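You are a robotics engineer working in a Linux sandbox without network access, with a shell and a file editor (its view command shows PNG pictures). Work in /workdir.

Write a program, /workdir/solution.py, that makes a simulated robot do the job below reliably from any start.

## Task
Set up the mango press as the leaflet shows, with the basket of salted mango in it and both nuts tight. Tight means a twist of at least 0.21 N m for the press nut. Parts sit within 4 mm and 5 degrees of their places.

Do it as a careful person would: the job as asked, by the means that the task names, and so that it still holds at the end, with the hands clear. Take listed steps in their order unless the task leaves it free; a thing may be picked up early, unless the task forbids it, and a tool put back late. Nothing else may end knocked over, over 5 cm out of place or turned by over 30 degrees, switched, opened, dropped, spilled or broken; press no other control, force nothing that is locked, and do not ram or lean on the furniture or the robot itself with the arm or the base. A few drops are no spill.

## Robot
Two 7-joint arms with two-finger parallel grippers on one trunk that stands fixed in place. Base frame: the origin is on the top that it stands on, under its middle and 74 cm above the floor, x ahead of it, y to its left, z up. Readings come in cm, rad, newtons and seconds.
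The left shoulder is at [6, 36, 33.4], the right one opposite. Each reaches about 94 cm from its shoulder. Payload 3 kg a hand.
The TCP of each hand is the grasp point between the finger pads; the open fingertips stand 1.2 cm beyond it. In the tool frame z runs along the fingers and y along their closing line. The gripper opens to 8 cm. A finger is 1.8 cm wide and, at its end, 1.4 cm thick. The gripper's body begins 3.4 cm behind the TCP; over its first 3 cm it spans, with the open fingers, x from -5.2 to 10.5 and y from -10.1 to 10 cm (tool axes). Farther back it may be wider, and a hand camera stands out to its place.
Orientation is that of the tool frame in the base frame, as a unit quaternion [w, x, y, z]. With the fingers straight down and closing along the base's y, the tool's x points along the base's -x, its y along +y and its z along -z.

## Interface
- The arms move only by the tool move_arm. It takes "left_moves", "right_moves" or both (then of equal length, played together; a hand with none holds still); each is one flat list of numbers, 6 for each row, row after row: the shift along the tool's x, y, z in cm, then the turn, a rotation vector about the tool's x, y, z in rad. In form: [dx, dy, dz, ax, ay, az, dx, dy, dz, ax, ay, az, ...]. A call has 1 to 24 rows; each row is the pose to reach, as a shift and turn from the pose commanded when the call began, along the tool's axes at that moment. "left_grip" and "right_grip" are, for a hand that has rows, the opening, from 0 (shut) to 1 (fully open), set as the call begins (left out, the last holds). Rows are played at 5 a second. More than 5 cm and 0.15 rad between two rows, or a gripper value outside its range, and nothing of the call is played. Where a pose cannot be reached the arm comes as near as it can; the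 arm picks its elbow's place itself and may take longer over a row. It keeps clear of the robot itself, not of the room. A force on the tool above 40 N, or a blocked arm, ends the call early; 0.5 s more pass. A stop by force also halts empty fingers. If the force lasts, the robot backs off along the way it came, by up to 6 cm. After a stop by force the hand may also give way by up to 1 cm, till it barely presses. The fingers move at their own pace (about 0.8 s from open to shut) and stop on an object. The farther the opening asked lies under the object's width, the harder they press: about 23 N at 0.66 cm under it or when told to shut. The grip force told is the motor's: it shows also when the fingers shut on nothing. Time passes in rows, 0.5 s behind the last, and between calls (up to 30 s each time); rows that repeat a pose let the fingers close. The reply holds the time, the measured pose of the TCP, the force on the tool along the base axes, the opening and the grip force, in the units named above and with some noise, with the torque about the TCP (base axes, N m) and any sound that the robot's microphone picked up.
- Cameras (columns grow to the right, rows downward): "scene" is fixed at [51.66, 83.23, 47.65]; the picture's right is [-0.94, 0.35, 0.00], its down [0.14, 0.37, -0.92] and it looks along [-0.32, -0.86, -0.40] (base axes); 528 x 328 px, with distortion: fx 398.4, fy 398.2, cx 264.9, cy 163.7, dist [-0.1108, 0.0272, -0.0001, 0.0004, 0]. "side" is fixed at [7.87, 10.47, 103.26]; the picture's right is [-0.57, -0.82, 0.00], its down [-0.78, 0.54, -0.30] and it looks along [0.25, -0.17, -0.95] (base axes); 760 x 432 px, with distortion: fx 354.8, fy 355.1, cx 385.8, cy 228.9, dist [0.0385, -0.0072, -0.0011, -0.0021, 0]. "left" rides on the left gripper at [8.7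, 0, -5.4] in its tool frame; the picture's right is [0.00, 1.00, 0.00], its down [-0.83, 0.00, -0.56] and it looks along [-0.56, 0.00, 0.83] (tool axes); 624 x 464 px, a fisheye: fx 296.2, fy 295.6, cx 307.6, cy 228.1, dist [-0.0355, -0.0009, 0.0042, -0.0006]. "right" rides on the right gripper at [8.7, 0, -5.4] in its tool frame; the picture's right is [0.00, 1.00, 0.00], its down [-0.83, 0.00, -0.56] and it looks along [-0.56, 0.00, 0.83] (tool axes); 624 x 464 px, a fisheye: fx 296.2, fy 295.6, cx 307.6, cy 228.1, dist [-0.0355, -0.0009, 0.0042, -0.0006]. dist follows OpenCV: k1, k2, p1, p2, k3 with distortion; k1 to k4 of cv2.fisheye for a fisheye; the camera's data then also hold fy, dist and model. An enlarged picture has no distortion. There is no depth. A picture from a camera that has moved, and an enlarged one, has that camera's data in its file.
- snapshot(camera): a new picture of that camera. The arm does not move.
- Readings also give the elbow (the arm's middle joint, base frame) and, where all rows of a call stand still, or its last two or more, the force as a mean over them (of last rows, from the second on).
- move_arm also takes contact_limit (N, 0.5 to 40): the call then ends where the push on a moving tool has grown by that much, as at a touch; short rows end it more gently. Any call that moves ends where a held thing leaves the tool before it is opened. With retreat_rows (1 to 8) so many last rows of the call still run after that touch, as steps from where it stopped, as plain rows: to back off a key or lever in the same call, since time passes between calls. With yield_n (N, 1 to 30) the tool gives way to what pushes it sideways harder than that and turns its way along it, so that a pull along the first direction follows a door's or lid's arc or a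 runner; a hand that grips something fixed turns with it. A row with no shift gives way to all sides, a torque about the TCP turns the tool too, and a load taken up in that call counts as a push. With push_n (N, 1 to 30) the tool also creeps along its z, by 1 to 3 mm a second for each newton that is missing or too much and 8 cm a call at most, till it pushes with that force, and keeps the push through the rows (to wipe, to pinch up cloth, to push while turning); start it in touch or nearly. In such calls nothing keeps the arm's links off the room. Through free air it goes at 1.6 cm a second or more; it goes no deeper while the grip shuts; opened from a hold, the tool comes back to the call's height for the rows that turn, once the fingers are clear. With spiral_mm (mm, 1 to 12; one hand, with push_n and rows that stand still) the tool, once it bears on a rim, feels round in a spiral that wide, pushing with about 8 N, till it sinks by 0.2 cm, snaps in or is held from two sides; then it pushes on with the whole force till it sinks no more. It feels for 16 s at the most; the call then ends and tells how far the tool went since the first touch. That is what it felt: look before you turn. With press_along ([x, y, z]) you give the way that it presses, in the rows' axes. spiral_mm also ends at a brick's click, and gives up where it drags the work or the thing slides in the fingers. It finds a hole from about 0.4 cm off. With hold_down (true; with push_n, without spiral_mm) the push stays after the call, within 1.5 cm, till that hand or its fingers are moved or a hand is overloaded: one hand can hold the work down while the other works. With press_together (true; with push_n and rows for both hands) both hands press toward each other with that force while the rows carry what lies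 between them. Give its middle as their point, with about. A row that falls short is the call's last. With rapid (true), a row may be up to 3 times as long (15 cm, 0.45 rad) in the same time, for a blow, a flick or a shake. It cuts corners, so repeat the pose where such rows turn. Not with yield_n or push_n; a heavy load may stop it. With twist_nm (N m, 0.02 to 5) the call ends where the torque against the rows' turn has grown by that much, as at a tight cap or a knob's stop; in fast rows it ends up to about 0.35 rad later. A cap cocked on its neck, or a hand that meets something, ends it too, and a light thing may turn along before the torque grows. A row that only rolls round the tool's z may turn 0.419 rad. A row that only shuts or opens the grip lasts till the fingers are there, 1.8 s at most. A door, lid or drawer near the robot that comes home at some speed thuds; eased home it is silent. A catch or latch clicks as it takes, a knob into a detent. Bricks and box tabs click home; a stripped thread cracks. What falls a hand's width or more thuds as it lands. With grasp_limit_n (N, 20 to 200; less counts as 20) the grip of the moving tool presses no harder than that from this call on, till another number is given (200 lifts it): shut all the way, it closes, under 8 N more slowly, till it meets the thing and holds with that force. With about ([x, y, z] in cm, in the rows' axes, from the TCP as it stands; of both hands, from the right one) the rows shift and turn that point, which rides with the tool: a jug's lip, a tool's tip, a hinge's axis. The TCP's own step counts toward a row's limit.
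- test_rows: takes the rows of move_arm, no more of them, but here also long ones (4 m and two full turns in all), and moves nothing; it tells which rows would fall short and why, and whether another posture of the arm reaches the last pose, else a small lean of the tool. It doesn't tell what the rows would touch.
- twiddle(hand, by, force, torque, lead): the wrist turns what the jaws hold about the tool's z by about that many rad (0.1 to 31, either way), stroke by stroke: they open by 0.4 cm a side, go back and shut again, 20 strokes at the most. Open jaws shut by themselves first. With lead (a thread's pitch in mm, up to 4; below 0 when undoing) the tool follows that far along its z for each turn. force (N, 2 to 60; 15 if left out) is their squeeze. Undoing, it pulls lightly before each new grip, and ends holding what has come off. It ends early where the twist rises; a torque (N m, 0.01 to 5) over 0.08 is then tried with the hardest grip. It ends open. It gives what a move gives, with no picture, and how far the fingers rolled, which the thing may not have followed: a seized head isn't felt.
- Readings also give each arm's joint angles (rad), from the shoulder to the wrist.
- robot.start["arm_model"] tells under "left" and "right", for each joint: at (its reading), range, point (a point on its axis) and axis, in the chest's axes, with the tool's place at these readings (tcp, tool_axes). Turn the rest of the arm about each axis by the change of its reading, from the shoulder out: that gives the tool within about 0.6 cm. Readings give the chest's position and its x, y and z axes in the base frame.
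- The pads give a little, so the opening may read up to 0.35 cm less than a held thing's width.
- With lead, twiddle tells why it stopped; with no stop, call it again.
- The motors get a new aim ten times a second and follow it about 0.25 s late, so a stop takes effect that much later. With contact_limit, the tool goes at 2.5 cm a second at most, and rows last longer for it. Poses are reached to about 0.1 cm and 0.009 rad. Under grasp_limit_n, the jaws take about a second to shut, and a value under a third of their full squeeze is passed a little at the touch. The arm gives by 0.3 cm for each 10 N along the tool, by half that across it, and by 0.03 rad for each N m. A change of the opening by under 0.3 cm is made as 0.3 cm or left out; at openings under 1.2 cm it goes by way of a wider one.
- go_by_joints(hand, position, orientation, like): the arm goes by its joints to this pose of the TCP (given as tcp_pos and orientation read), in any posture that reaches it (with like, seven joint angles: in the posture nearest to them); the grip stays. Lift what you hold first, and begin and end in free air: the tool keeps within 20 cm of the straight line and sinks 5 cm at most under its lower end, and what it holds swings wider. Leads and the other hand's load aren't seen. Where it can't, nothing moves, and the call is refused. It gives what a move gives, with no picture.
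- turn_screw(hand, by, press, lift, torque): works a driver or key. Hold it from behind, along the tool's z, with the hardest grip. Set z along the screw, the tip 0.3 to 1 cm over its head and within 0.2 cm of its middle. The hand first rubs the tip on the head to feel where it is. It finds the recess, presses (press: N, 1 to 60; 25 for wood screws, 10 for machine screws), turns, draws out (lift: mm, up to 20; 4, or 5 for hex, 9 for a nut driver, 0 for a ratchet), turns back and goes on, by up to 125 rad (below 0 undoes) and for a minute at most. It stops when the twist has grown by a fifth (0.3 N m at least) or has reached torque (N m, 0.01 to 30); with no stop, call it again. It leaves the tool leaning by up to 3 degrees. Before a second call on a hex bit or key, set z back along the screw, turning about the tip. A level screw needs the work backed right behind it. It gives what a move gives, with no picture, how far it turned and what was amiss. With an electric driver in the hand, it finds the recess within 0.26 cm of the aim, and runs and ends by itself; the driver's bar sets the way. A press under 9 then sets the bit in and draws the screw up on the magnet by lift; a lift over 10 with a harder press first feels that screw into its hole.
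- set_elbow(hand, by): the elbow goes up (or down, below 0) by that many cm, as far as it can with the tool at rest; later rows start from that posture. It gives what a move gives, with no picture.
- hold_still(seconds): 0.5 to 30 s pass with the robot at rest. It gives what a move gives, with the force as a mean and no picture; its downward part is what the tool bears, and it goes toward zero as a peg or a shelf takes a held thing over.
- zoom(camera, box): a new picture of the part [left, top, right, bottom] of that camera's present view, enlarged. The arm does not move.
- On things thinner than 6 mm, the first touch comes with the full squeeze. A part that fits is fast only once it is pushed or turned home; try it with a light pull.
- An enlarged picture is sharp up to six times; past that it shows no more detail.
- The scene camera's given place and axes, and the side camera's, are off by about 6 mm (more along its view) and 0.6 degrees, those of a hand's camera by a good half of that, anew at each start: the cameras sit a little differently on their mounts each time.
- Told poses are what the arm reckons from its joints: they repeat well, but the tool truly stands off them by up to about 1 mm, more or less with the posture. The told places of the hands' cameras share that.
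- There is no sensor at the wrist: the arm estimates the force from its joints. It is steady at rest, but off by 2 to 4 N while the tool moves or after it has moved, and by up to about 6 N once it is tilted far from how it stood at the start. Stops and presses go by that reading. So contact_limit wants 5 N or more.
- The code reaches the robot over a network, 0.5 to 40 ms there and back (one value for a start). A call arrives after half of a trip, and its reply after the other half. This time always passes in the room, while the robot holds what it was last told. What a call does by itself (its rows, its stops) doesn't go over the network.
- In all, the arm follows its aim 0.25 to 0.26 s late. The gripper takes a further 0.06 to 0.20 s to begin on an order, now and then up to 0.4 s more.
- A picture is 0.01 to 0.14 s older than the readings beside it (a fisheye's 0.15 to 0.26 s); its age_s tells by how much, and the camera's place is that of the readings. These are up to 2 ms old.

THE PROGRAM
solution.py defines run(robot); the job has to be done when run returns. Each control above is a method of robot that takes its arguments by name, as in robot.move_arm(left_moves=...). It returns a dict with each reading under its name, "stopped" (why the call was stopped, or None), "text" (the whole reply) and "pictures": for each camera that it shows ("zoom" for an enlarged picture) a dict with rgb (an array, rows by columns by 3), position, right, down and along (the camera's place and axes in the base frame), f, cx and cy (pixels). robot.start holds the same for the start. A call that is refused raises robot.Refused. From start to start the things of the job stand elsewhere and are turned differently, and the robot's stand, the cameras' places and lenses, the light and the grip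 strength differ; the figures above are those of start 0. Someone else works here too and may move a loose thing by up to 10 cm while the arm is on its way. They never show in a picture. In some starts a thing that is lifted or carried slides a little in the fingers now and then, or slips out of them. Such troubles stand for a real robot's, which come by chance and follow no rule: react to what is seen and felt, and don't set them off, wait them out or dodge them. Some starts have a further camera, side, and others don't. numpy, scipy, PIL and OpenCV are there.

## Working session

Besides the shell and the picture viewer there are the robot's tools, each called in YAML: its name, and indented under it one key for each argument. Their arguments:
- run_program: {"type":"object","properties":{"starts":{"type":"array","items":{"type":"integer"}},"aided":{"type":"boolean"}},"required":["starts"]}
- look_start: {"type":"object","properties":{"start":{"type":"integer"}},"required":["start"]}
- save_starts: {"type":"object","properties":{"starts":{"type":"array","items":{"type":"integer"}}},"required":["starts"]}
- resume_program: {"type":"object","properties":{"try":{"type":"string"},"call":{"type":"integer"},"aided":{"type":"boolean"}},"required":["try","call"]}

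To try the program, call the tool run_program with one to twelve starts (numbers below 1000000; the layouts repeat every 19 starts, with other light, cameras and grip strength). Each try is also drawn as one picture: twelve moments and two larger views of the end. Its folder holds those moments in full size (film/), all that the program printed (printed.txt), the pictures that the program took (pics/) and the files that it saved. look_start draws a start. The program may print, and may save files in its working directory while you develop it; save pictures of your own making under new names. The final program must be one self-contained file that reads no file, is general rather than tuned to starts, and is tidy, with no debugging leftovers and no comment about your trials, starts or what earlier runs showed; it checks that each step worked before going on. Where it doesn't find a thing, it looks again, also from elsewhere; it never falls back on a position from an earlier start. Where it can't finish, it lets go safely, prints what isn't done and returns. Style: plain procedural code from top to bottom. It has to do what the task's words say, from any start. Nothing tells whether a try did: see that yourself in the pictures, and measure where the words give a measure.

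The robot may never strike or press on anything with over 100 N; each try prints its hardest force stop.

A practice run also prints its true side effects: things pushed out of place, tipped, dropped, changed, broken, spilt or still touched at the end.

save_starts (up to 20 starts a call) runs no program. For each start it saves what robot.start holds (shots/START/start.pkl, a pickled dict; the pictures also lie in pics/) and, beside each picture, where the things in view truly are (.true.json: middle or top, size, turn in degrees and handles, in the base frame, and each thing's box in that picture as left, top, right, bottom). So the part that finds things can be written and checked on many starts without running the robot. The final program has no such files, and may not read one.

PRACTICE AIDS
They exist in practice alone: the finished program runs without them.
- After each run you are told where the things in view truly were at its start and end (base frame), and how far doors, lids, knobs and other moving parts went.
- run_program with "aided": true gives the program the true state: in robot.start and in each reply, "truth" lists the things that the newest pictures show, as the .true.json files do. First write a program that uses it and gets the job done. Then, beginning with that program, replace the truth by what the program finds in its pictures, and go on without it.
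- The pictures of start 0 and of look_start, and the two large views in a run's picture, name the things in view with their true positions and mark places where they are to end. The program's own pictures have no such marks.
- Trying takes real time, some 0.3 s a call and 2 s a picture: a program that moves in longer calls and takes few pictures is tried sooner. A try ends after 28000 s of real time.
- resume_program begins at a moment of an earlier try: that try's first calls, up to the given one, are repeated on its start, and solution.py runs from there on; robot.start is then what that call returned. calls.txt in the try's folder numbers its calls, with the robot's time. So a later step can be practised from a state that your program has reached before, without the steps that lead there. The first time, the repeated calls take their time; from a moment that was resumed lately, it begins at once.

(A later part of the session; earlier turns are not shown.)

```bash
cd /workdir && cat src/a_head.py src/b_arm.py
```

```text
"""Sets up the mango press: dish, basket, plate, block, bar, then both nuts tight.

The hand cameras find each thing by laying a model of its edges on the picture. A part is
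measured again before the grasp, in the fingers, and on its seat; what went wrong is redone.

Lengths are in cm, angles in rad, poses are 4 x 4 matrices in the base frame.
A part's frame lies in the middle of its foot, with z up.
"""
from itertools import product
from types import SimpleNamespace as Record

import cv2
import numpy as np
from scipy.spatial.transform import Rotation

DEG = np.pi / 180
HANDS = ("left", "right")
SIDE = {"left": 1, "right": -1}
SHOULDER = {"left": np.array([6.0, 36.0, 33.4]), "right": np.array([6.0, -36.0, 33.4])}
FLIP = np.diag([-1.0, 1.0, -1.0, 1.0])  # a tool that points straight down
WRIST = 20.7  # from the grasp point back to the wrist
ROWS = 24  # of one call, at the most
TRAVEL = 21.0  # a height at which the empty hand clears the press
SURE = 0.35  # the least merit of a fit that counts as seen
FELL_SHORT = "the arm fell short"

BOARD_TOP = 0.8
POST = 7.8  # from the middle of the bed to each post
POST_TOP = 16.5
NUT_SEAT = 15.4
PITCH_MM = 1.25
TIGHT_NM = 0.24  # the 0.21 N m of a tight nut, and a margin for the reading's noise

# A shape is a list of tiers: (x, y, size, bottom, top). The size is a radius or a
# pair of half lengths.
SHAPES = {
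    "board": [(0, 0, (12.0, 33.0), 0, 0.8)],
    "bed": [(0, 0, (6.6, 10.8), 0.05, 2.6)]
    + [(0, y, *tier) for y in (-POST, POST) for tier in ((0.8, 2.6, 12.97), (0.4, 12.97, 15.6))],
    "dish": [(0, 0, 5.2, 0.25, 2.57)],
    "basket": [(0, 0, 4.0, 0.05, 6.95)],
    "plate": [(0, 0, 3.6, 0.12, 0.8), (0, 0, 1.1, 0.8, 2.82)],
    "block": [(0, 0, 2.0, 0.05, 4.36), (0, 0, 0.6, 4.4, 5.25)],
    "bar": [(0, 0, (9.8, 1.4), 0, 1.6)],
    "nut": [(0, 0, 1.47, 0.4, 1.38), (0, 0, 0.88, 0.04, 0.35)],
    "upturned nut": [(0, 0, 1.5, 0.08, 0.92), (0, 0, 0.88, 1.05, 1.36)],
}

# Further edges on the faces: (x, y, size, z).
MARKS = {
    "dish": [(0, 0, 5.0, 2.6)],
    "basket": [(0, 0, 3.75, 7.0)],
    "plate": [(0, 0, 0.9, 3.0)],
    "block": [(0, 0, 0.4, 5.4), (0, 0, 1.18, 0.04)],
    "bar": [(-POST, 0, 0.55, 1.6), (0, 0, 0.7, 1.6), (POST, 0, 0.55, 1.6)],
    "nut": [(0, 0, 0.42, 1.38), (0, 0, 0.5, 0.04)],
    "upturned nut": [(0, 0, 0.5, 1.36)],
}

# The colour seen from above, with the board as white: the ranges of its hue (degrees from red)
# and of its saturation.
GREY, BROWN, BRASS = ((-180, 180), (0, 0.14)), ((10, 52), (0.12, 2)), ((66, 100), (0.2, 2))
TINTS = {"board": ((-180, 180), (0, 0.45)), "bed": GREY, "dish": GREY, "basket": ((72, 150), (0.14, 2)),
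         "plate": ((52, 69), (0.2, 2)), "block": BROWN, "bar": BROWN, "nut": BRASS, "upturned nut": BRASS}

# How each part is taken and set down.
#   grip: height of the grasp point over its foot
#   width: of the part between the pads
#   offsets: of its middle from the grasp point, along the tool's x and y
#   leans, yaw_step: the leans of the hand and the step between its yaws at the pick, in degrees
#   yaws: of the hand at the press, in degrees
#   entry, seat: height of its foot where it meets the press and where it comes to rest
PARTS = {
    "dish": Record(height=2.6, grip=2.1, width=0.3, offsets=[(0, 5.1), (0, -5.1)],
                   leans=(0,), yaw_step=15, yaws=(-105, -90, -75, 75, 90, 105), entry=3.4, seat=2.9),
    "basket": Record(height=7.0, grip=6.5, width=0.3, offsets=[(0, 3.88), (0, -3.88)],
                     leans=(0,), yaw_step=15, yaws=(-105, -90, -75, 75, 90, 105), entry=4.6, seat=3.3),
    "plate": Record(height=3.0, grip=2.5, width=2.2, offsets=[(0, 0)],
                    leans=(0, -10, 10, -20, 20), yaw_step=15, yaws=(-130, -50, 50, 130), entry=10.3, seat=8.5),
    "block": Record(height=5.4, grip=3.6, width=4.0, offsets=[(0, 0)],
                    leans=(0, -12, 12, -24, 24), yaw_step=15, yaws=(-130, -50, 50, 130), entry=11.5, seat=9.3),
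    "bar": Record(height=1.6, grip=1.4, width=2.8, offsets=[(x, 0) for x in (0, -3, 3, -5.5, 5.5, -8, 8)],
                  leans=(0, -8, 8, -14, 14), yaw_step=180, yaws=(-90, 90), entry=POST_TOP, seat=13.8),
    "nut": Record(height=1.4, grip=1.35, width=2.9, offsets=[(0, 0)],
                  leans=range(-30, 21, 10), yaw_step=5, yaws=range(-180, 180, 30), entry=POST_TOP, seat=16.1),
}
NUT = PARTS["nut"]

# The parts that may topple and roll: each tilt at which they can come to rest, and the sweep that
# tips them from there to their next one or lets them drop onto their feet, in degrees.
FALLEN = {"plate": {90: 45, 141: 72, 180: 39}, "block": {90: 62, 148: 58}, "nut": {90: 32}}


class Trouble(Exception):
    """A step cannot be finished."""


# ---------------------------------------------------------------- geometry

def frame(x=0.0, y=0.0, z=0.0, yaw=0.0):
    c, s = np.cos(yaw), np.sin(yaw)
    return np.array([[c, -s, 0, x], [s, c, 0, y], [0, 0, 1, z], [0, 0, 0, 1]])


def nudge(shift_and_turn):
    pose = frame(*shift_and_turn[:3])
    pose[:3, :3] = Rotation.from_rotvec(shift_and_turn[3:]).as_matrix()
    return pose


def pitch(angle):
    return nudge([0, 0, 0, 0, angle, 0])


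def inverse(pose):
    return np.linalg.inv(pose)


def apply(pose, points):
    return points @ pose[:3, :3].T + pose[:3, 3]


def turn_of(pose):
    return Rotation.from_matrix(pose[:3, :3]).as_rotvec()


def yaw_of(pose):
    return np.arctan2(pose[1, 0], pose[0, 0])


def tilt_of(pose):
    return np.arccos(min(1.0, abs(pose[2, 2])))


def has_fallen(pose):
    return pose[2, 2] < 0.5


def wrap(angle):
    return (angle + np.pi) % (2 * np.pi) - np.pi


def apart(a, b):
    """Level distance between two poses."""
    return np.linalg.norm(a[:2, 3] - b[:2, 3])


def at_height(pose, z):
    return frame(z=z - pose[2, 3]) @ pose


def drawn_back(pose, z):
    """The tool's pose, moved to that height along its own axis, or straight up if it leans far."""
    return pose @ frame(z=(z - pose[2, 3]) / pose[2, 2]) if tilt_of(pose) < 35 * DEG else at_height(pose, z)


def outline(size, spacing):
    """Points round a circle or a rectangle, and their outward normals."""
    if np.isscalar(size):
        count = 4 * max(3, round(np.pi * size / 2 / spacing))
        angles = (np.arange(count) + 0.5) * 2 * np.pi / count
        normals = np.stack([np.cos(angles), np.sin(angles), 0 * angles], -1)
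        return size * normals, normals
    points, normals = [], []
    for axis in (0, 1):
        count = max(3, round(2 * size[1 - axis] / spacing))
        for sign in (-1, 1):
            normal = sign * np.eye(3)[axis]
            for along in ((np.arange(count) + 0.5) * 2 / count - 1) * size[1 - axis]:
                points.append(size[axis] * normal + along * np.eye(3)[1 - axis])
                normals.append(normal)
    return np.array(points), np.array(normals)


def lowest(name, pose):
    """The height of the part's lowest point at this pose."""
    return min(apply(pose, outline(size, 0.5)[0] + [x, y, z])[:, 2].min()
               for x, y, size, bottom, top in SHAPES[name] for z in (bottom, top))


# ---------------------------------------------------------------- moving the arms

def call(job, control, **arguments):
    """Gives the robot's reply and keeps its readings. A refused call counts as stopped."""
    try:
        reply = getattr(job.robot, control)(**arguments)
    except job.robot.Refused as refusal:
        return {"stopped": f"{control} was refused ({refusal})"}
    if "left_tcp_pos" in reply:
        job.readings = reply
    return reply


def tool(job, hand):
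    w, x, y, z = job.readings[hand + "_orientation"]
    pose = frame(*job.readings[hand + "_tcp_pos"])
    pose[:3, :3] = Rotation.from_quat([x, y, z, w]).as_matrix()
    return pose


def opening(job, hand):
    return job.readings[hand + "_opening"]


def azimuth(hand, pose):
    x, y = pose[:2, 3] - SHOULDER[hand][:2]
    return np.arctan2(y, x)


def wrist_turn(hand, pose):
    """How far the last joint stands from the middle of its range at this pose."""
    return wrap(yaw_of(pose @ FLIP) - azimuth(hand, pose) + SIDE[hand] * 45 * DEG)


def upright_joints(hand, pose):
    """The joint angles that reach this pose with the elbow straight up."""
    out = np.linalg.norm(pose[:2, 3] - SHOULDER[hand][:2]) - 8.8
    up = pose[2, 3] + WRIST - SHOULDER[hand][2]
    span = np.hypot(out, up)
    lean = np.arctan2(out, up) - np.arccos(np.clip((span ** 2 - 476) / (65.4 * span), -1, 1))
    bend = np.arccos(np.clip((span ** 2 - 2614) / 2570, -1, 1))
    shoulder, elbow = lean - 0.255, bend + 0.467
    return [-SIDE[hand] * azimuth(hand, pose), shoulder, 0.0, elbow, 0.0, np.pi - shoulder - elbow,
            SIDE[hand] * wrist_turn(hand, pose) - 45 * DEG]


def between(hand, start, goal, step, turn_step=0.13):
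    """Poses along the straight way, turning the way that the wrist's range allows."""
    spin = (azimuth(hand, goal) + wrist_turn(hand, goal)
            - azimuth(hand, start) - wrist_turn(hand, start))
    lean = turn_of(frame(yaw=-spin) @ goal @ inverse(start))
    shift = goal[:3, 3] - start[:3, 3]
    count = 1 + int(max(np.linalg.norm(shift) / step, (abs(spin) + np.linalg.norm(lean)) / turn_step))
    poses = []
    for t in np.arange(1, count + 1) / count:
        pose = frame(yaw=t * spin) @ nudge(np.r_[0, 0, 0, t * lean]) @ start
        pose[:3, 3] = start[:3, 3] + t * shift
        poses.append(pose)
    return poses


def rows_for(start, poses):
    """The poses as rows for move_arm, counted from the start."""
    rows, last = [], np.zeros(3)
    for pose in poses:
        relative = inverse(start) @ pose
        turn = turn_of(relative)
        if np.linalg.norm(turn - last) > np.pi:
            turn = turn - 2 * np.pi * turn / np.linalg.norm(turn)
        rows += [float(value) for value in (*relative[:3, 3], *turn)]
        last = turn
    return rows


def play(job, hand, poses, **options):
    """Runs through the poses in one call; tells why the arm stopped early, or None."""
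    return call(job, "move_arm", **{hand + "_moves": rows_for(tool(job, hand), poses)}, **options)["stopped"]


def move(job, hand, goal, step=3.0, **options):
    """Goes straight to the goal; tells why the arm stopped early, or None."""
    for _ in range(6):
        poses = between(hand, tool(job, hand), goal, step)
        stopped = play(job, hand, poses[:ROWS], **options)
        if stopped:
            return stopped
        if len(poses) <= ROWS:
            break
    return FELL_SHORT if np.linalg.norm(tool(job, hand)[:3, 3] - goal[:3, 3]) > 0.7 else None


def roll(job, hand, angle, step=0.41, **options):
    """Turns the hand about its own axis; tells why it stopped early, or None."""
    angles = np.linspace(0, angle, 2 + int(abs(angle) / step))[1:]
    rows = [float(value) for each in angles for value in (0, 0, 0, 0, 0, each)]
    return call(job, "move_arm", **{hand + "_moves": rows}, **options)["stopped"]


def unwind(job, hand):
    """Rolls the hand till its last joint is in the middle of its range."""
    return roll(job, hand, SIDE[hand] * (job.readings[hand + "_joint angles"][6] + 45 * DEG))


def settle(job, hand, goal):
    """Takes out what is left of the error after a move."""
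    for _ in range(3):
        error = inverse(tool(job, hand)) @ goal
        if np.linalg.norm(error[:3, 3]) < 0.03 and np.linalg.norm(turn_of(error)) < 0.003:
            break
        stopped = move(job, hand, goal, step=0.5)
        if stopped:
            return stopped
    return None


def set_jaws(job, hand, width, force=200):
    """Opens or shuts the fingers where the hand stands, with that force at the most."""
    order = {hand + "_moves": [0.0] * 6, hand + "_grip": float(np.clip(width / 8, 0, 1))}
    call(job, "move_arm", grasp_limit_n=force, **order)


def rise(job, hand, z, step=2.0):
    """Draws the hand back along its fingers to that height, or else straight up, unless it is there already."""
    here = tool(job, hand)
    stopped = move(job, hand, drawn_back(here, z), step) if here[2, 3] < z - 0.5 else None
    return move(job, hand, at_height(here, z), step) if stopped == FELL_SHORT else stopped


def swing_to(job, hand, goal, posture):
    """Goes to the goal by the joints, into the posture nearest to this one."""
    x, y, z, w = Rotation.from_matrix(goal[:3, :3]).as_quat().tolist()
    return call(job, "go_by_joints", hand=hand, position=goal[:3, 3].tolist(), orientation=[w, x, y, z],
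                like=[float(angle) for angle in posture])["stopped"]


def elbow_astray(job, hand):
    """Whether the upper arm is twisted, so that the elbow would swing far out as the arm draws back."""
    way = azimuth(hand, tool(job, hand) @ frame(z=-WRIST))
    x, y, _ = job.readings[hand + "_elbow"] - SHOULDER[hand]
    swing = max(abs(y * np.cos(way) - x * np.sin(way)), 16 * abs(job.readings[hand + "_joint angles"][2]))
    return swing > (4 if hand == "right" else 10)


def straighten_elbow(job, hand):
    """Brings the elbow upright, with the hand high enough to sink a little on the way."""
    stopped = rise(job, hand, TRAVEL + 6)
    if not stopped and swing_to(job, hand, tool(job, hand), upright_joints(hand, tool(job, hand))):
        return call(job, "set_elbow", hand=hand, by=20)["stopped"]
    return stopped


def travel(job, hand, goal):
    """Takes the empty hand over the press to a pose in free air, in legs that keep the elbow in check.

    Where the arm cannot follow the straight way, it goes by its joints.
    """
    stopped = rise(job, hand, TRAVEL)
    for _ in range(12):
        if not stopped and elbow_astray(job, hand):
            stopped = straighten_elbow(job, hand)
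        poses = between(hand, tool(job, hand), goal, 3.5)
        leg = 4 if elbow_astray(job, hand) else 8
        if stopped or len(poses) <= leg:
            break
        stopped = play(job, hand, poses[:min(len(poses) - 3, leg)])
    stopped = stopped or move(job, hand, goal, 3.5)
    if stopped == FELL_SHORT and tool(job, hand)[2, 3] > TRAVEL - 1:
        above = at_height(goal, max(goal[2, 3], TRAVEL + 6))
        stopped = swing_to(job, hand, above, upright_joints(hand, above)) or move(job, hand, goal)
    return stopped


def must(stopped, doing):
    if stopped:
        raise Trouble(f"while {doing}: {stopped.split(';')[0]}")


def pointing_down(x, y, z, yaw):
    return frame(x, y, z, yaw) @ FLIP


def aside(hand):
    return pointing_down(58, 26 * SIDE[hand], 39, 0)


def other(hand):
    return "left" if hand == "right" else "right"


# ---------------------------------------------------------------- planning

def carry_height(name):
    return max(TRAVEL, POST_TOP + 2.0 + PARTS[name].grip)


def free_width(part):
    return min(part.width + 2.0, 8.0)


def obstacles(job, but=None):
    """Points on all that the hand has to keep clear of: the parts, the leaflet and the robot's mast."""
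    things = [("bed", job.bed)] + job.loose + [(name, job.bed @ pose) for name, pose in job.built]
    points = [apply(pose, outline(size, 0.5)[0] + [x, y, z])
              for name, pose in things if pose is not but
              for x, y, size, bottom, top in SHAPES[name] for z in np.arange(top, bottom, -3)]
    if but is not None and but[2, 3] < BOARD_TOP / 2:
        points.append(apply(job.board, outline(SHAPES["board"][0][2], 0.5)[0] + [0, 0, BOARD_TOP]))
    y, z = (grid.ravel() for grid in np.meshgrid(np.arange(-36.0, 37), np.arange(0.0, 27)))
    leaflet = apply(job.board, np.stack([12.8 + 0.53 * z, y, z], -1))
    mast = [outline(size, 0.5)[0] + [0, 0, z] for size, z in ((5.8, 6), ((7.8, 2.4), 12), (2.0, 20), (2.0, 30))]
    return np.vstack(points + mast + [leaflet])


def clearance(hand, pose, width, points):
    """The least gap between those points and the hand and wrist at this pose."""
    in_hand = apply(inverse(pose), points)
    in_arm = apply(frame(yaw=azimuth(hand, pose) - yaw_of(pose @ FLIP)), in_hand)
    in_finger = np.where([False, True, False], np.abs(in_hand) - width / 2, in_hand)
    # Each piece: its range in x and in y, a rounding, and how far it reaches along z.
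    pieces = [
        (in_finger, (-0.9, 0.9), (-1.0, 1.4), 0, 1.2),
        (in_finger, (-1.2, 1.2), (-1.0, 2.8), 0, -0.6),
        (in_hand, (-2.6, 2.6), (-10.2, 10.2), 0, -3.4),
        (in_hand, (0.0, 10.6), (-1.7, 1.7), 0, -3.4),
        (in_hand, (-5.3, 0.0), (-1.7, 1.7), 0, -4.5),
        (in_hand, (0.0, 0.0), (0.0, 4.2), 5.0, -9.0),
        (in_arm, (0.0, 10.0), (-3.0, 3.0), 5.5, -15.0),
    ]
    gaps = []
    for local, (x0, x1), (y0, y1), rounding, low in pieces:
        beyond = np.maximum(np.maximum([x0, y0] - local[:, :2], local[:, :2] - [x1, y1]), 0)
        gaps.append(np.maximum(np.linalg.norm(beyond, axis=1) - rounding, local[:, 2] - low).min())
    return min(gaps)


def clears_wall(job, hand, pose):
    """Neither the right elbow nor the wrist may come near the wall beside the table."""
    wrist = pose @ frame(z=-WRIST)
    lean = 32.7 * np.sin(upright_joints(hand, frame(z=-WRIST) @ wrist)[1] + 0.255)
    elbow = SHOULDER[hand][1] + lean * np.sin(azimuth(hand, wrist))
    return hand == "left" or min(elbow, wrist[1, 3]) > job.board[1, 3] - 48.5


def in_reach(job, hand, waypoints):
    """Whether the hand can go through these poses from where it is."""
    start = last = tool(job, hand)
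    if last[2, 3] < TRAVEL - 0.5:
        waypoints = [drawn_back(last, TRAVEL)] + waypoints
    poses = []
    for pose in waypoints:
        if abs(wrist_turn(hand, pose)) > 155 * DEG:
            return False
        if not all(clears_wall(job, hand, on_way) for on_way in between(hand, last, pose, 5.0, 9.0)):
            return False
        poses += between(hand, last, pose, 99.0, 1.5)
        last = pose
    reply = call(job, "test_rows", **{hand + "_moves": rows_for(start, poses)})
    return not reply["stopped"] and "fall short" not in reply["text"]


def awkwardness(hand, pose, width, points):
    """A cost for working at this pose; infinite where the hand has no room."""
    room = clearance(hand, pose, width, points)
    if room < 0.4:
        return np.inf
    distance = np.linalg.norm((pose @ frame(z=-WRIST))[:2, 3] - SHOULDER[hand][:2])
    return (4 / min(room, 3.0) + (wrist_turn(hand, pose) / (100 * DEG)) ** 2
            + max(0, 36 - distance, distance - 66) / 3 + 10 * (distance < 32))


def carries(job, name, place, seat):
    """The ways to take a part to its seat: the hand, its hold, and its yaw at both ends."""
    part, width, points = PARTS[name], free_width(PARTS[name]), obstacles(job, but=place)
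    for hand, (x, y), lean in product(HANDS, part.offsets, part.leans):
        grip = part.grip + 1.2 * (np.cos(lean * DEG) - 1) + 0.9 * abs(np.sin(lean * DEG))
        hold = pitch(lean * DEG) @ frame(x, y, grip) @ FLIP
        seats = [frame(*seat[:3, 3], yaw * DEG) for yaw in part.yaws]
        rests = [job.bed @ turned @ inverse(hold) for turned in seats]
        rest_costs = [awkwardness(hand, rest, width, points[points[:, 2] > rest[2, 3]]) for rest in rests]
        for yaw in np.arange(0, 360, part.yaw_step) * DEG:
            grasp = place @ frame(yaw=yaw) @ inverse(hold)
            cost = awkwardness(hand, grasp, width, points) + x ** 2 / 12 + max(x, 0) / 4 + abs(lean) / 5
            for turned, rest, rest_cost in zip(seats, rests, rest_costs):
                swing = abs(wrap(yaw_of(turned) - yaw - yaw_of(place))) * (3 if name == "bar" else 0.2)
                yield Record(cost=cost + rest_cost + swing, hand=hand, width=part.width, hold=hold,
                             first_hold=hold, grasp=grasp, rest=rest, seat=turned)


def clear_spots(job, points):
    """The places on the board where a small part has room all round."""
    spots = [job.board @ frame(x, y, BOARD_TOP) for x, y in product((-5, 0, 5), (-27, -22, -17, 17, 22, 27))]
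    return [spot for spot in spots if np.linalg.norm(points[:, :2] - spot[:2, 3], axis=1).min() > 5.8]


def shifts(job, name, place, sweep):
    """The ways to take a part to a clear spot and to tip it by the sweep.

    The hand may lean far for this, which the arm does best in its own plane.
    """
    (_, _, radius, bottom, top), points = SHAPES[name][0], obstacles(job, but=place)
    spots = [spot for spot in clear_spots(job, points) if sweep or apart(spot, place) > 3]
    grip, width = ((bottom + top) / 2, 2 * radius) if has_fallen(place) else (PARTS[name].grip, PARTS[name].width)
    middle, heading = (place @ frame(z=grip))[:3, 3], np.arctan2(place[1, 2], place[0, 2])
    yaws = (0, 180) if tilt_of(place) > 20 * DEG else range(0, 360, 20)
    for hand, yaw, lean in product(HANDS, yaws, range(-20, 51, 10)):
        grasp = pointing_down(*middle, heading + yaw * DEG) @ pitch(lean * DEG) @ frame(z=-0.6)
        last_lean = lean + (sweep if yaw else -sweep)
        askew = abs(lean * np.sin(heading + yaw * DEG - azimuth(hand, grasp)))
        cost = awkwardness(hand, grasp, width + 2, points)
        if cost > 12 or not -22 <= last_lean <= 52 or (sweep and askew > 22):
            continue
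        for spot, turn in product(spots, (0, np.pi)):
            rest = pointing_down(*spot[:3, 3], azimuth(hand, spot) + turn) @ pitch(last_lean * DEG)
            rest[2, 3] += BOARD_TOP - lowest(name, rest @ inverse(grasp) @ place)
            laid = rest @ inverse(grasp) @ place
            detour = apart(spot, place) / 4 + abs(wrist_turn(hand, rest) - wrist_turn(hand, grasp)) / 2
            strain = abs(lean) / 15 + askew / 5 + abs(np.linalg.norm(spot[:2, 3] - SHOULDER[hand][:2]) - 55) / 6
            yield Record(cost=cost + awkwardness(hand, rest, width + 2, points) + detour + strain, hand=hand,
                         width=width, grasp=grasp, rest=rest, seat=None, spot=spot if laid[2, 2] > 0.2 else laid)


def choose(job, name, ways):
    """The handiest of those ways that an arm can follow, or None. Those like one tried in vain come last."""
    ways, height = [way for way in ways if way.cost < np.inf], carry_height(name)
    for way in ways:
        way.name = name
        way.cost += (way.hand != job.hand) / 2
        way.cost += 10 * sum(way.hand == old.hand and np.abs(way.grasp - old.grasp).max() < 0.5 for old in job.tried)
    ways.sort(key=lambda way: way.cost)
    for hand in dict.fromkeys(way.hand for way in ways):
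        take_turn(job, hand)
        failed = []
        for way in ways:
            if way.hand != hand or any(pose is way.grasp or pose is way.rest for pose in failed):
                continue
            above = drawn_back(way.grasp, height)
            if not in_reach(job, hand, [above, way.grasp]):
                failed.append(way.grasp)
            elif not in_reach(job, hand, [above, at_height(way.rest, height), way.rest]):
                failed.append(way.rest)
            else:
                return way
    return None


def make_plan(job, name, place, seat):
    """A way to seat the part, or to stand it up if it has fallen, or at least to bring it into the open.

    Which end of the block is its top shows only against the white board.
    """
    plan = None
    if not has_fallen(place):
        plan = choose(job, name, carries(job, name, place, seat))
    elif name != "block" or ground_under(job, place):
        tilt = min(FALLEN[name], key=lambda tilt: abs(tilt * DEG - np.arccos(max(-1, place[2, 2]))))
        plan = choose(job, name, shifts(job, name, place, FALLEN[name][tilt]))
    if not plan and name in FALLEN:
        plan = choose(job, name, shifts(job, name, place, 0))
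    if not plan:
        job.loose = []
        raise Trouble(f"neither hand can get at the {name}")
    return plan


def take_turn(job, hand):
    """Makes this the working hand; the other one waits aside."""
    idle = other(hand)
    if np.linalg.norm(tool(job, idle)[:3, 3] - aside(idle)[:3, 3]) > 1:
        must(travel(job, idle, aside(idle)), f"taking the {idle} arm aside")
    job.hand = hand


def go_to(job, options):
    """Takes the first hand that can follow its waypoints to the first of them, and names it."""
    for hand, waypoints in options:
        take_turn(job, hand)
        if in_reach(job, hand, waypoints) and not travel(job, hand, waypoints[0]):
            return hand
    return None
```

```bash
cd /workdir && cat src/c_vision.py
```

```text
# ---------------------------------------------------------------- seeing

def look(job, hand):
    call(job, "hold_still", seconds=0.5)
    picture = call(job, "snapshot", camera=hand)["pictures"][hand]
    return make_view(picture, job.mount[hand], job.white[hand], tool(job, hand), opening(job, hand))


def make_view(picture, mount, white, tool_pose, width):
    """A picture with the camera's true place, a map of its texture and the shape of the hand in it."""
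    told = np.eye(4)
    told[:3] = np.column_stack([picture[key] for key in ("right", "down", "along", "position")])
    image = cv2.GaussianBlur(picture["rgb"].astype(np.float32), (0, 0), 0.6)
    slope = [cv2.Sobel(image, -1, *axis) / 8 for axis in ((1, 0), (0, 1))]
    busy = np.sqrt((slope[0] ** 2 + slope[1] ** 2).mean(-1)) / (image.mean(-1) + 25)
    hand = [(0, 0, (2.6, 10.2), -12.0, -3.4)]
    for sign in (-1, 1):
        hand += [(0, sign * (width / 2 + 0.7), (0.9, 0.7), -0.7, 1.2),
                 (0, sign * (width / 2 + 1.7), (1.1, 1.2), -3.4, -0.6)]
    return Record(lens=picture, image=image, busy=busy, white=white, eye=told @ mount,
                  tool=tool_pose, hand=hand, finds={})


def project(view, points):
    """Where the points show in the fisheye picture."""
    x, y, z = np.moveaxis(apply(inverse(view.eye), points), -1, 0)
    lens, off_axis = view.lens, np.hypot(x, y) + 1e-9
    angle = np.arctan2(off_axis, z)
    scale = angle * np.polyval([*lens["dist"][::-1], 1], np.minimum(angle, 1.3) ** 2) / off_axis
    return np.stack([lens["cx"] + lens["f"] * x * scale, lens["cy"] + lens["fy"] * y * scale], -1)


def sample(image, pixels):
    pixels = pixels.astype(np.float32)
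    return cv2.remap(image, pixels[..., 0], pixels[..., 1], cv2.INTER_LINEAR, borderMode=cv2.BORDER_REPLICATE)


def behind(points, eye, tiers, pose, margin):
    """Which of the points this shape hides from the eye."""
    start = apply(inverse(pose), points)
    ray = apply(inverse(pose), eye[:3, 3]) - start + 1e-9
    hidden = np.zeros(start.shape[:-1], bool)
    for x, y, size, bottom, top in tiers:
        half = np.r_[np.broadcast_to(size, 2), (top - bottom) / 2] + margin
        offset = start - [x, y, (top + bottom) / 2]
        crossings = (-offset - half * np.sign(ray)) / ray, (-offset + half * np.sign(ray)) / ray
        first, last = np.maximum(crossings[0].max(-1), 0), np.minimum(crossings[1].min(-1), 1)
        hit = first < last
        if np.isscalar(size):
            nearest = -(offset * ray)[..., :2].sum(-1) / (ray[..., :2] ** 2).sum(-1)
            closest = offset + np.clip(nearest, first, last)[..., None] * ray
            hit &= np.linalg.norm(closest[..., :2], axis=-1) < half[0]
        hidden |= hit
    return hidden


def in_sight(view, points, screens):
    """Which of the points the picture shows; screens are the things that may hide them."""
    pixels = project(view, points)
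    height, width = view.image.shape[:2]
    shown = ((pixels > 4) & (pixels < [width - 5, height - 5])).all(-1)
    shown &= np.linalg.norm(pixels - [width / 2, height / 2], axis=-1) < 0.485 * width
    shown &= ~behind(points, view.eye, view.hand, view.tool, 0.1)
    for name, pose in screens:
        shown &= ~behind(points, view.eye, SHAPES[name], pose, 0.15)
    return shown


def edges(view, name, pose):
    """Points on the edges that this part turns to the camera, and their directions."""
    camera = apply(inverse(pose), view.eye[:3, 3])
    spacing = np.clip(np.linalg.norm(camera) / 60, 0.15, 0.6)
    points, directions = [], []
    rings = list(MARKS.get(name, []))
    for x, y, size, bottom, top in SHAPES[name]:
        rings += [(x, y, size, bottom), (x, y, size, top)]
        across = camera[:2] - [x, y]
        if np.isscalar(size) and np.linalg.norm(across) > 1.2 * size:
            heights = np.arange(bottom + spacing, top - spacing / 2, spacing)
            for sign in (-1, 1):
                angle = np.arctan2(across[1], across[0]) + sign * np.arccos(size / np.linalg.norm(across))
                points += [(x + size * np.cos(angle), y + size * np.sin(angle), z) for z in heights]
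                directions += [(0, 0, 1)] * len(heights)
    for x, y, size, z in rings:
        ring, normals = outline(size, spacing)
        points += list(ring + [x, y, z])
        directions += list(np.cross([0, 0, 1], normals))
    points, directions = np.array(points), np.array(directions)
    shown = ~behind(apply(pose, points), view.eye, SHAPES[name], pose, -0.02)
    return points[shown], directions[shown]


def edge_marks(view, name, pose_at, guess, screens, reach):
    """Looks across each edge of the model for edges in the picture.

    Gives their offsets in pixels, their strengths, and how the offsets change with the
    numbers that set the pose.
    """
    pose = pose_at(guess)
    points, directions = edges(view, name, pose)
    shown = in_sight(view, apply(pose, points), screens)
    points, directions = points[shown], directions[shown]
    if not shown.any():
        return np.zeros((0, 5)), np.zeros((0, 5)), np.zeros((0, len(guess)))
    pixels = project(view, apply(pose, points))
    along = project(view, apply(pose, points + 0.01 * directions)) - pixels
    along /= np.linalg.norm(along, axis=1, keepdims=True) + 1e-9
    across = along[:, ::-1] * [1, -1]
    slopes = np.stack([((project(view, apply(pose_at(guess + step), points)) - pixels) * across).sum(1)
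                       for step in 1e-4 * np.eye(len(guess))], -1) / 1e-4
    offsets = np.arange(-reach - 7, reach + 7.1, 0.5)
    lines = pixels[:, None] + offsets[:, None] * across[:, None]
    colours = np.mean([sample(view.image, lines + step * along[:, None]) for step in (-1.2, 0, 1.2)], 0)
    change = np.sqrt(((colours[:, 2:] - colours[:, :-2]) ** 2).mean(-1))
    contrast = change / (colours[:, 1:-1].mean(-1) + 25)
    # A true outline is plain on one side at least, which the granite's specks are not.
    busy = cv2.blur(sample(view.busy, lines[:, 1:-1]), (7, 1))
    clutter = np.minimum(busy[:, 3:-23], busy[:, 23:-3])
    before, here, after = change[:, 12:-14], change[:, 13:-13], change[:, 14:-12]
    contrast = contrast[:, 13:-13] * ((here > before) & (here >= after))
    strengths = contrast ** 2 / (contrast ** 2 + 0.02 ** 2 + (2 * clutter) ** 2)
    places = offsets[14:-14] + 0.25 * (after - before) / np.maximum(2 * here - before - after, 1e-6)
    best = np.argsort(-strengths, axis=1)[:, :5]
    return np.take_along_axis(places, best, 1), np.take_along_axis(strengths, best, 1), slopes


def agreement(places, strengths, expected, blur):
    """How well each edge in the picture bears out the offset that is expected of it."""
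    return strengths * np.exp(-0.5 * ((places - expected[..., None]) / blur) ** 2)


def fit(sights, spread, reach=8, search=True):
    """The numbers, each about 0 within its spread, that lay the models on the pictures.

    A sight is (view, name, pose as a function of the numbers, screens). Also gives the
    share of the edges that was found and how many points were in sight.
    """
    spread = np.asarray(spread, float)
    guess = np.zeros(len(spread))
    for reach, blurs in ((reach, np.geomspace(2.5 if search else reach / 2, 1, 8)), (4, (1.0, 0.8, 0.7, 0.7))):
        marks = [edge_marks(view, name, pose_at, guess, screens, reach) for view, name, pose_at, screens in sights]
        places, strengths, slopes = (np.concatenate(column) for column in zip(*marks))
        if len(places) < 12:
            return guess, 0.0, len(places)
        steps = np.zeros((1, len(spread)))
        if search:
            steps = np.random.default_rng(0).normal(size=(600, len(spread))) * spread
            steps[0] = 0
            merit = agreement(places, strengths, steps @ slopes.T, 1.5).max(-1).mean(-1)
            steps, search = steps[np.argsort(-merit)[:12]], False
        for blur in blurs:
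            weights = agreement(places, strengths, steps @ slopes.T, blur) ** 2
            normal = np.einsum("sn,ni,nj->sij", weights.max(-1), slopes, slopes) + np.diag(spread ** -2)
            targets = (weights * places).sum(-1) / (weights.sum(-1) + 1e-12)
            pull = (weights.max(-1) * targets) @ slopes - guess / spread ** 2
            steps = np.linalg.solve(normal, pull[..., None])[..., 0]
        support = agreement(places, strengths, steps @ slopes.T, 0.8).max(-1).mean(-1)
        best = np.argmax(support - 0.002 * (((guess + steps) / spread) ** 2).sum(-1))
        guess = guess + steps[best]
    return guess, support[best], len(places)


def refine(view, name, pose, screens, spread, reach=8):
    """The part's pose, free by that spread along and about level axes, and the fit's support."""
    def moved(change):
        return level @ nudge(change) @ inverse(level) @ pose

    level = frame(*pose[:3, 3], yaw_of(pose))
    change, support, _ = fit([(view, name, moved, screens)], np.maximum(spread, 1e-5), reach)
    return moved(change), support


def weakest_support(view, name, pose, screens):
    """The share of the edges found in the direction where it is least. Wood grain runs one way only."""
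    places, strengths, slopes = edge_marks(view, name, lambda t: frame(*t) @ pose, np.zeros(2), screens, 4)
    found = agreement(places, strengths, np.zeros(len(places)), 0.8).max(-1)
    across = (slopes @ outline(1, 0.3)[1][:, :2].T) ** 2
    return (found @ across / (across.sum(0) + 1e-9)).min()


def tinted(view, pixels, name):
    """Which of the pixels have the look of this thing's top face. The bed's granite is speckled."""
    red, green, blue = np.moveaxis(np.log((sample(view.image, pixels) + 8) / view.white), -1, 0)
    hue, saturation = np.arctan2(green - blue, red - green) / DEG, np.hypot(green - blue, red - green)
    (h0, h1), (s0, s1) = TINTS[name]
    fits = (h0 <= hue) & (hue <= h1) & (s0 <= saturation) & (saturation <= s1)
    if name == "bed":
        fits &= sample(cv2.medianBlur(view.busy, 5), pixels) > 0.02
    return fits


def top_face(name):
    """Points spread over the top of the thing's widest tier."""
    _, _, size, _, top = SHAPES[name][0]
    return np.vstack([outline(share * np.asarray(size)[()], 0.2)[0] for share in (0.55, 0.85)]) + [0, 0, top]


def board_colour(view, board):
    """How the board's white comes out in this camera, with green as 1."""
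    face = apply(board, top_face("board"))
    colours = sample(view.image, project(view, face)[None])[0][in_sight(view, face, [])] + 8
    return np.median(colours / colours[:, 1:2], 0)


def slants(image, faint):
    """Two maps of the edges that are more than faint: the cosine and the sine of twice their angle."""
    dx, dy = (cv2.Sobel(image, -1, *axis) / 8 for axis in ((0, 1), (1, 0)))
    power = (dx ** 2 + dy ** 2).mean(-1) + (faint * (image.mean(-1) + 25)) ** 2
    return (dx ** 2 - dy ** 2).mean(-1) / power, (2 * dx * dy).mean(-1) / power


def scan(view, name, foot, yaws, area, screens, count):
    """The likeliest poses of a thing that stands at this height, by its top face seen from above.

    The area is (x from, x to, y from, y to).
    """
    _, _, size, _, top = SHAPES[name][0]
    cell = 0.2 if np.min(size) < 6 else 0.5
    xs, ys = np.arange(*area[:2], cell), np.arange(*area[2:], cell)
    grid = np.stack(np.broadcast_arrays(xs[:, None], ys, foot + top), -1)
    shown = in_sight(view, grid, screens).astype(np.float32)
    pixels = project(view, grid)
    image = sample(cv2.GaussianBlur(view.image, (0, 0), 4 * cell), pixels)
    layers = [*slants(image, 0.025), 1, tinted(view, pixels, name)]
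    layers = [(layer * shown).astype(np.float32) for layer in layers]
    rings = [(0, 0, size)] + [mark[:3] for mark in MARKS.get(name, []) if abs(mark[3] - top) < 0.1]
    half = int(np.linalg.norm(size) / cell) + 2
    best, best_yaw = np.zeros(shown.shape), np.zeros(shown.shape)
    for yaw in yaws:
        kernels = np.zeros((5, 2 * half + 1, 2 * half + 1), np.float32)
        for x, y, ring in rings:
            points, normals = outline(ring, cell / 2)
            nx, ny, _ = apply(frame(yaw=yaw), normals).T
            cells = tuple(np.rint(apply(frame(yaw=yaw), points + [x, y, 0])[:, :2].T / cell + half).astype(int))
            for kernel, weight in zip(kernels, (nx ** 2 - ny ** 2, 2 * nx * ny, 1)):
                np.add.at(kernel, cells, weight / np.sqrt(len(points)))
        face = apply(frame(yaw=yaw), top_face(name))
        np.add.at(kernels[3], tuple(np.rint(face[:, :2].T / cell + half).astype(int)), 1 / len(face))
        kernels[:3] /= kernels[2].sum()
        a, b, seen, tint = (cv2.filter2D(layer, -1, kernel, borderType=cv2.BORDER_CONSTANT)
                            for layer, kernel in zip(layers, kernels))
        score = (a + b) / np.maximum(seen, 0.7) * (0.3 + 0.7 * np.minimum(1, tint / np.maximum(seen, 0.5)))
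        best, best_yaw = np.maximum(best, score), np.where(score > best, yaw, best_yaw)
    peaks = np.argwhere((best == cv2.dilate(best, np.ones((9, 9)))) & (best > 0.1))
    peaks = sorted(map(tuple, peaks), key=lambda peak: -best[peak])[:count]
    return [(frame(xs[i], ys[j], foot, best_yaw[i, j]), best[i, j]) for i, j in peaks]


def ground_under(job, pose):
    x, y, _ = np.abs(apply(inverse(job.board), pose[:3, 3]))
    return BOARD_TOP if x < 12.5 and y < 33.5 else 0


def scan_fallen(job, view, name, area, screens, count):
    """The likeliest poses of a fallen part. Its edges are slid over the picture, tile by tile and for each lie."""
    pixels = np.stack(np.indices(view.busy.shape)[::-1], -1)
    layers = np.stack([*slants(view.image, 0.015), tinted(view, pixels, name)], -1)
    layers = cv2.GaussianBlur(layers.astype(np.float32), (0, 0), 1.0)
    lies = [frame(yaw=heading * DEG) @ pitch(tilt * DEG) @ frame(z=-SHAPES[name][0][4] / 2)
            for tilt in FALLEN[name] for heading in range(0, 360, 20 if tilt < 180 else 360)]
    lies = [frame(z=-lowest(name, lie)) @ lie for lie in lies]
    steps = np.array([(x, y, 0) for x, y in product(np.arange(-3, 3, 0.2), repeat=2)])
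    hits = []
    for x, y in product(np.arange(*area[:2], 6), np.arange(*area[2:], 6)):
        tile = frame(x, y, ground_under(job, frame(x, y)))
        shown = in_sight(view, tile[:3, 3] + steps + [0, 0, 2], screens)
        if not shown.any() or apart(tile, view.eye) > view.eye[2, 3]:
            continue
        offsets = project(view, tile[:3, 3] + steps[shown] + [0, 0, 2]) - project(view, tile[:3, 3] + [0, 0, 2])
        for pose in tile @ np.array(lies):
            points, directions = edges(view, name, pose)
            pixels = project(view, apply(pose, points))
            angles = np.arctan2(*(project(view, apply(pose, points + 0.01 * directions)) - pixels).T)
            kernel = -np.stack([np.cos(2 * angles), np.sin(2 * angles), 0 * angles], -1)
            match = (sample(layers, pixels + offsets[:, None]) * (kernel - kernel.mean(0))).sum(-1).mean(-1)
            tint = sample(layers, project(view, apply(pose, top_face(name)[::8])) + offsets[:, None])[..., 2]
            score = match * (0.2 + tint.mean(-1))
            hits.append((frame(*steps[shown][score.argmax()]) @ pose, score.max()))
    return sorted(hits, key=lambda hit: -hit[1])[:count]


def tint_share(view, name, pose, screens):
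    """How much of the thing's top face shows, and in its own colour."""
    face = apply(pose, top_face(name))
    shown = in_sight(view, face, screens)
    return (tinted(view, project(view, face)[None], name)[0] & shown).sum() / max(shown.sum(), 0.5 * len(face))


def merit(view, name, pose, screens, support):
    """How sure it is that the thing stands there: by its edges, its colour and its dark holes."""
    sure = support * min(1, 0.2 + tint_share(view, name, pose, screens) * (2 if name == "basket" else 1))
    if name in ("bar", "nut", "upturned nut") and not has_fallen(pose):
        spots, red = np.vstack([outline(0.2, 1)[0], np.zeros(3)]), view.image[..., 0]
        holes = apply(pose, np.array([spots + [x, y, z] for x, y, _, z in MARKS[name] if z > 1]))
        face = np.median(sample(red, project(view, apply(pose, top_face(name)))[None]))
        sure *= 0.3 + 0.7 * np.mean(sample(red, project(view, holes)).min(-1) < 0.8 * face)
    return sure


def standing(job):
    """The press and all that is on it."""
    return [("bed", job.bed)] + [(name, job.bed @ pose) for name, pose in job.built]


def tipped(view, name, pose, way, tilt):
    """A level part tipped that way by that angle, and still where this view shows it."""
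    _, _, size, bottom, top = SHAPES[name][0]
    guess = pose @ frame(yaw=way) @ pitch(tilt) @ frame(yaw=0 if np.isscalar(size) else -way)
    guess[2, 3] += pose[2, 3] - lowest(name, guess)
    old = apply(pose, np.array([0, 0, top])) - view.eye[:3, 3]
    new = apply(guess, np.array([0, 0, top - (top - bottom) * (1 - np.cos(tilt)) / 2])) - view.eye[:3, 3]
    return frame(*(old * new[2] / old[2] - new)) @ guess


def locate(job, view, name, guess, screens, spread):
    """Lays the model of a loose part on the picture, near the guess. Gives its pose and merit.

    A part that has fallen may be upside down, lie on its side or lean on its neighbour.
    """
    size, ground = SHAPES[name][0][2], ground_under(job, guess)
    turn = 0 if np.isscalar(size) else spread / 12
    reach = round(np.clip(2.5 * spread * view.lens["f"] / np.linalg.norm(view.eye[:3, 3] - guess[:3, 3]), 5, 18))
    if guess[2, 2] > np.cos(2 * DEG):
        level = frame(*guess[:2, 3], ground, yaw_of(guess))
        hits = []
        for shape in (name, "upturned nut") if name == job.upset == "nut" else (name,):
            pose, support = refine(view, shape, level, screens, [spread, spread, 0.03, 0, 0, turn], reach)
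            hits.append((pose, merit(view, shape, pose, screens, support)))
        return max(hits, key=lambda hit: hit[1])
    if has_fallen(guess):
        pose, spreads = frame(z=ground - lowest(name, guess)) @ guess, np.array([spread, spread, 0.05, 0.01, 0.01, 0.1])
    else:
        pose, spreads = guess, np.array([spread, spread, 0.2, 0.07, 0.07, turn])
    for scale in (1, 0.4):
        pose, support = refine(view, name, pose, screens, scale * spreads, reach)
    rests = abs(lowest(name, pose) - ground) < 0.6
    if has_fallen(pose):
        return pose, rests * merit(view, name, pose, screens, weakest_support(view, name, pose, screens))
    return pose, rests * (merit(view, name, pose, screens, support) - 0.08)


def find(job, view, name, screens):
    """Searches the work area for a part. Gives poses and merits, the best first."""
    def judged(guess):
        pose, sure = locate(job, view, name, guess, screens, 0.35)
        ray = view.eye[:3, 3] - pose[:3, 3]
        return pose, sure * min(1, ray[2] / np.linalg.norm(ray) / (0.87 if has_fallen(pose) else 0.7)) ** 2

    x, y = job.board[:2, 3]
    yaws = np.arange(0, 180, 4) * DEG if name == "bar" else [0]
    area = x - 25, x + 19, y - 46, y + 46
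    guesses = scan(view, name, BOARD_TOP, yaws, area, screens, 6)
    found = sorted((judged(guess) for guess, _ in guesses), key=lambda hit: -hit[1])
    if found and found[0][1] < 0.5:
        found += [judged(tipped(view, name, pose, way * DEG, 13 * DEG))
                  for pose, sure in found[:2] for way in range(0, 360, 45) if sure > 0.12 and name != "nut"]
    if name == job.upset and name in FALLEN and all(sure < 0.6 for _, sure in found):
        found += [judged(guess) for guess, _ in scan_fallen(job, view, name, area, screens, 20)]
    return sorted(found, key=lambda hit: -hit[1])


def calibrate(views, bed, board):
    """Finds how the camera sits on the hand from its views of the bed and the board.

    The numbers are six for the camera, three each for the bed and the board, and three
    for the arm's own error in each view.
    """
    def pose_at(index, base, first):
        def pose(t):
            eye, (x, y, yaw) = views[index].eye, t[first:first + 3]
            arm = frame(*t[12 + 3 * index:15 + 3 * index])
            return eye @ inverse(eye @ nudge(t[:6])) @ arm @ base @ frame(x, y, 0, yaw)
        return pose

    sights = [(view, "bed", pose_at(i, bed, 6), []) for i, view in enumerate(views)]
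    sights += [(view, "board", pose_at(i, board, 9), [("bed", bed)]) for i, view in enumerate(views)]
    spread = [0.25, 0.25, 0.6] + [0.006] * 3 + [0.5, 0.5, 0.02] * 2 + [0.02] * 3 * len(views)
    t, support, _ = fit(sights, spread, 18, search=False)
    return nudge(t[:6]), bed @ frame(t[6], t[7], 0, t[8]), board @ frame(t[9], t[10], 0, t[11]), support


def find_base(views, name):
    """Finds the board or the bare bed in these views, or gives None."""
    foot, step = (0, 2) if name == "board" else (BOARD_TOP, 5)
    best, most = None, SURE
    for view in views:
        for guess, _ in scan(view, name, foot, np.arange(-20, 21, step) * DEG, (0, 65, -60, 60), [], 3):
            fits = [refine(each, name, guess, [], [0.7, 0.7, 0.03, 0, 0, 0.03], 14) for each in views]
            sure = np.mean([merit(each, name, pose, [], support) for each, (pose, support) in zip(views, fits)])
            if sure > most:
                best, most = at_height(fits[0][0], foot), sure
    return best


def fit_press(job, view, guess, screens, spread):
    """Lays the model of the press as built so far on the picture. Gives the bed's pose and the support."""
    base = at_height(guess, BOARD_TOP)
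    pieces = [("bed", np.eye(4))] + job.built
    sights = [(view, name, lambda t, piece=piece: base @ frame(*t) @ piece,
               screens + [(kind, base @ pose) for kind, pose in pieces if pose is not piece])
              for name, piece in pieces]
    t, support, _ = fit(sights, [spread, spread, 0.06, spread / 20], 8 if spread < 0.3 else 18)
    return base @ frame(*t), support


def track_press(job, view, screens):
    """Notes where the press stands now. Tells whether it could be made out."""
    bed, support = fit_press(job, view, job.bed, screens, 0.15)
    if support < 0.45:
        x, y = job.bed[:2, 3]
        yaws = yaw_of(job.bed) + np.arange(-30, 31, 5) * DEG
        for guess, _ in scan(view, "bed", BOARD_TOP, yaws, (x - 15, x + 15, y - 20, y + 20), screens, 3):
            rough, _ = fit_press(job, view, guess, screens, 0.7)
            elsewhere, better = fit_press(job, view, rough, screens, 0.15)
            if better > max(support + 0.03, 0.42):
                bed, support = elsewhere, better
    if support > SURE:
        job.bed = bed
    return support > SURE


def see_held(view, name, hold):
    """How the part lies in the fingers, and the fit's support. The long bar may have swivelled far."""
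    def fitted(guess):
        t, support, _ = fit([(view, name, lambda t: view.tool @ nudge(t) @ guess, [])], spread, 18)
        return nudge(t) @ guess, support

    spread = [0.15, 0.08, 0.3, 0.004] + ([0.02, 0.03] if name == "bar" else [0.008, 1e-5])
    fits = [fitted(hold)]
    if name == "bar" and fits[0][1] < 0.6:
        fits += [fitted(pitch(angle) @ hold) for angle in np.arange(-28, 29, 4) * DEG]
    return max(fits, key=lambda each: each[1])


def is_upturned(view, hold):
    """Whether the held nut shows the boss on its underside."""
    return see_held(view, "upturned nut", hold)[1] > see_held(view, "nut", hold)[1] - 0.03


def shows_seated(job, view, name, seat):
    """Whether the picture shows the part on its seat on the press."""
    if not track_press(job, view, [(name, job.bed @ seat)]):
        return False
    pose, support = refine(view, name, job.bed @ seat, standing(job), [0.1, 0.1, 0.3, 0.02, 0.02, 0.01], 14)
    error = inverse(job.bed @ seat) @ pose
    return (support > 0.42 and tint_share(view, name, pose, []) > 0.2
            and apart(error, np.eye(4)) < 0.4 and error[2, 3] < 0.45 and tilt_of(error) < 5 * DEG)
```

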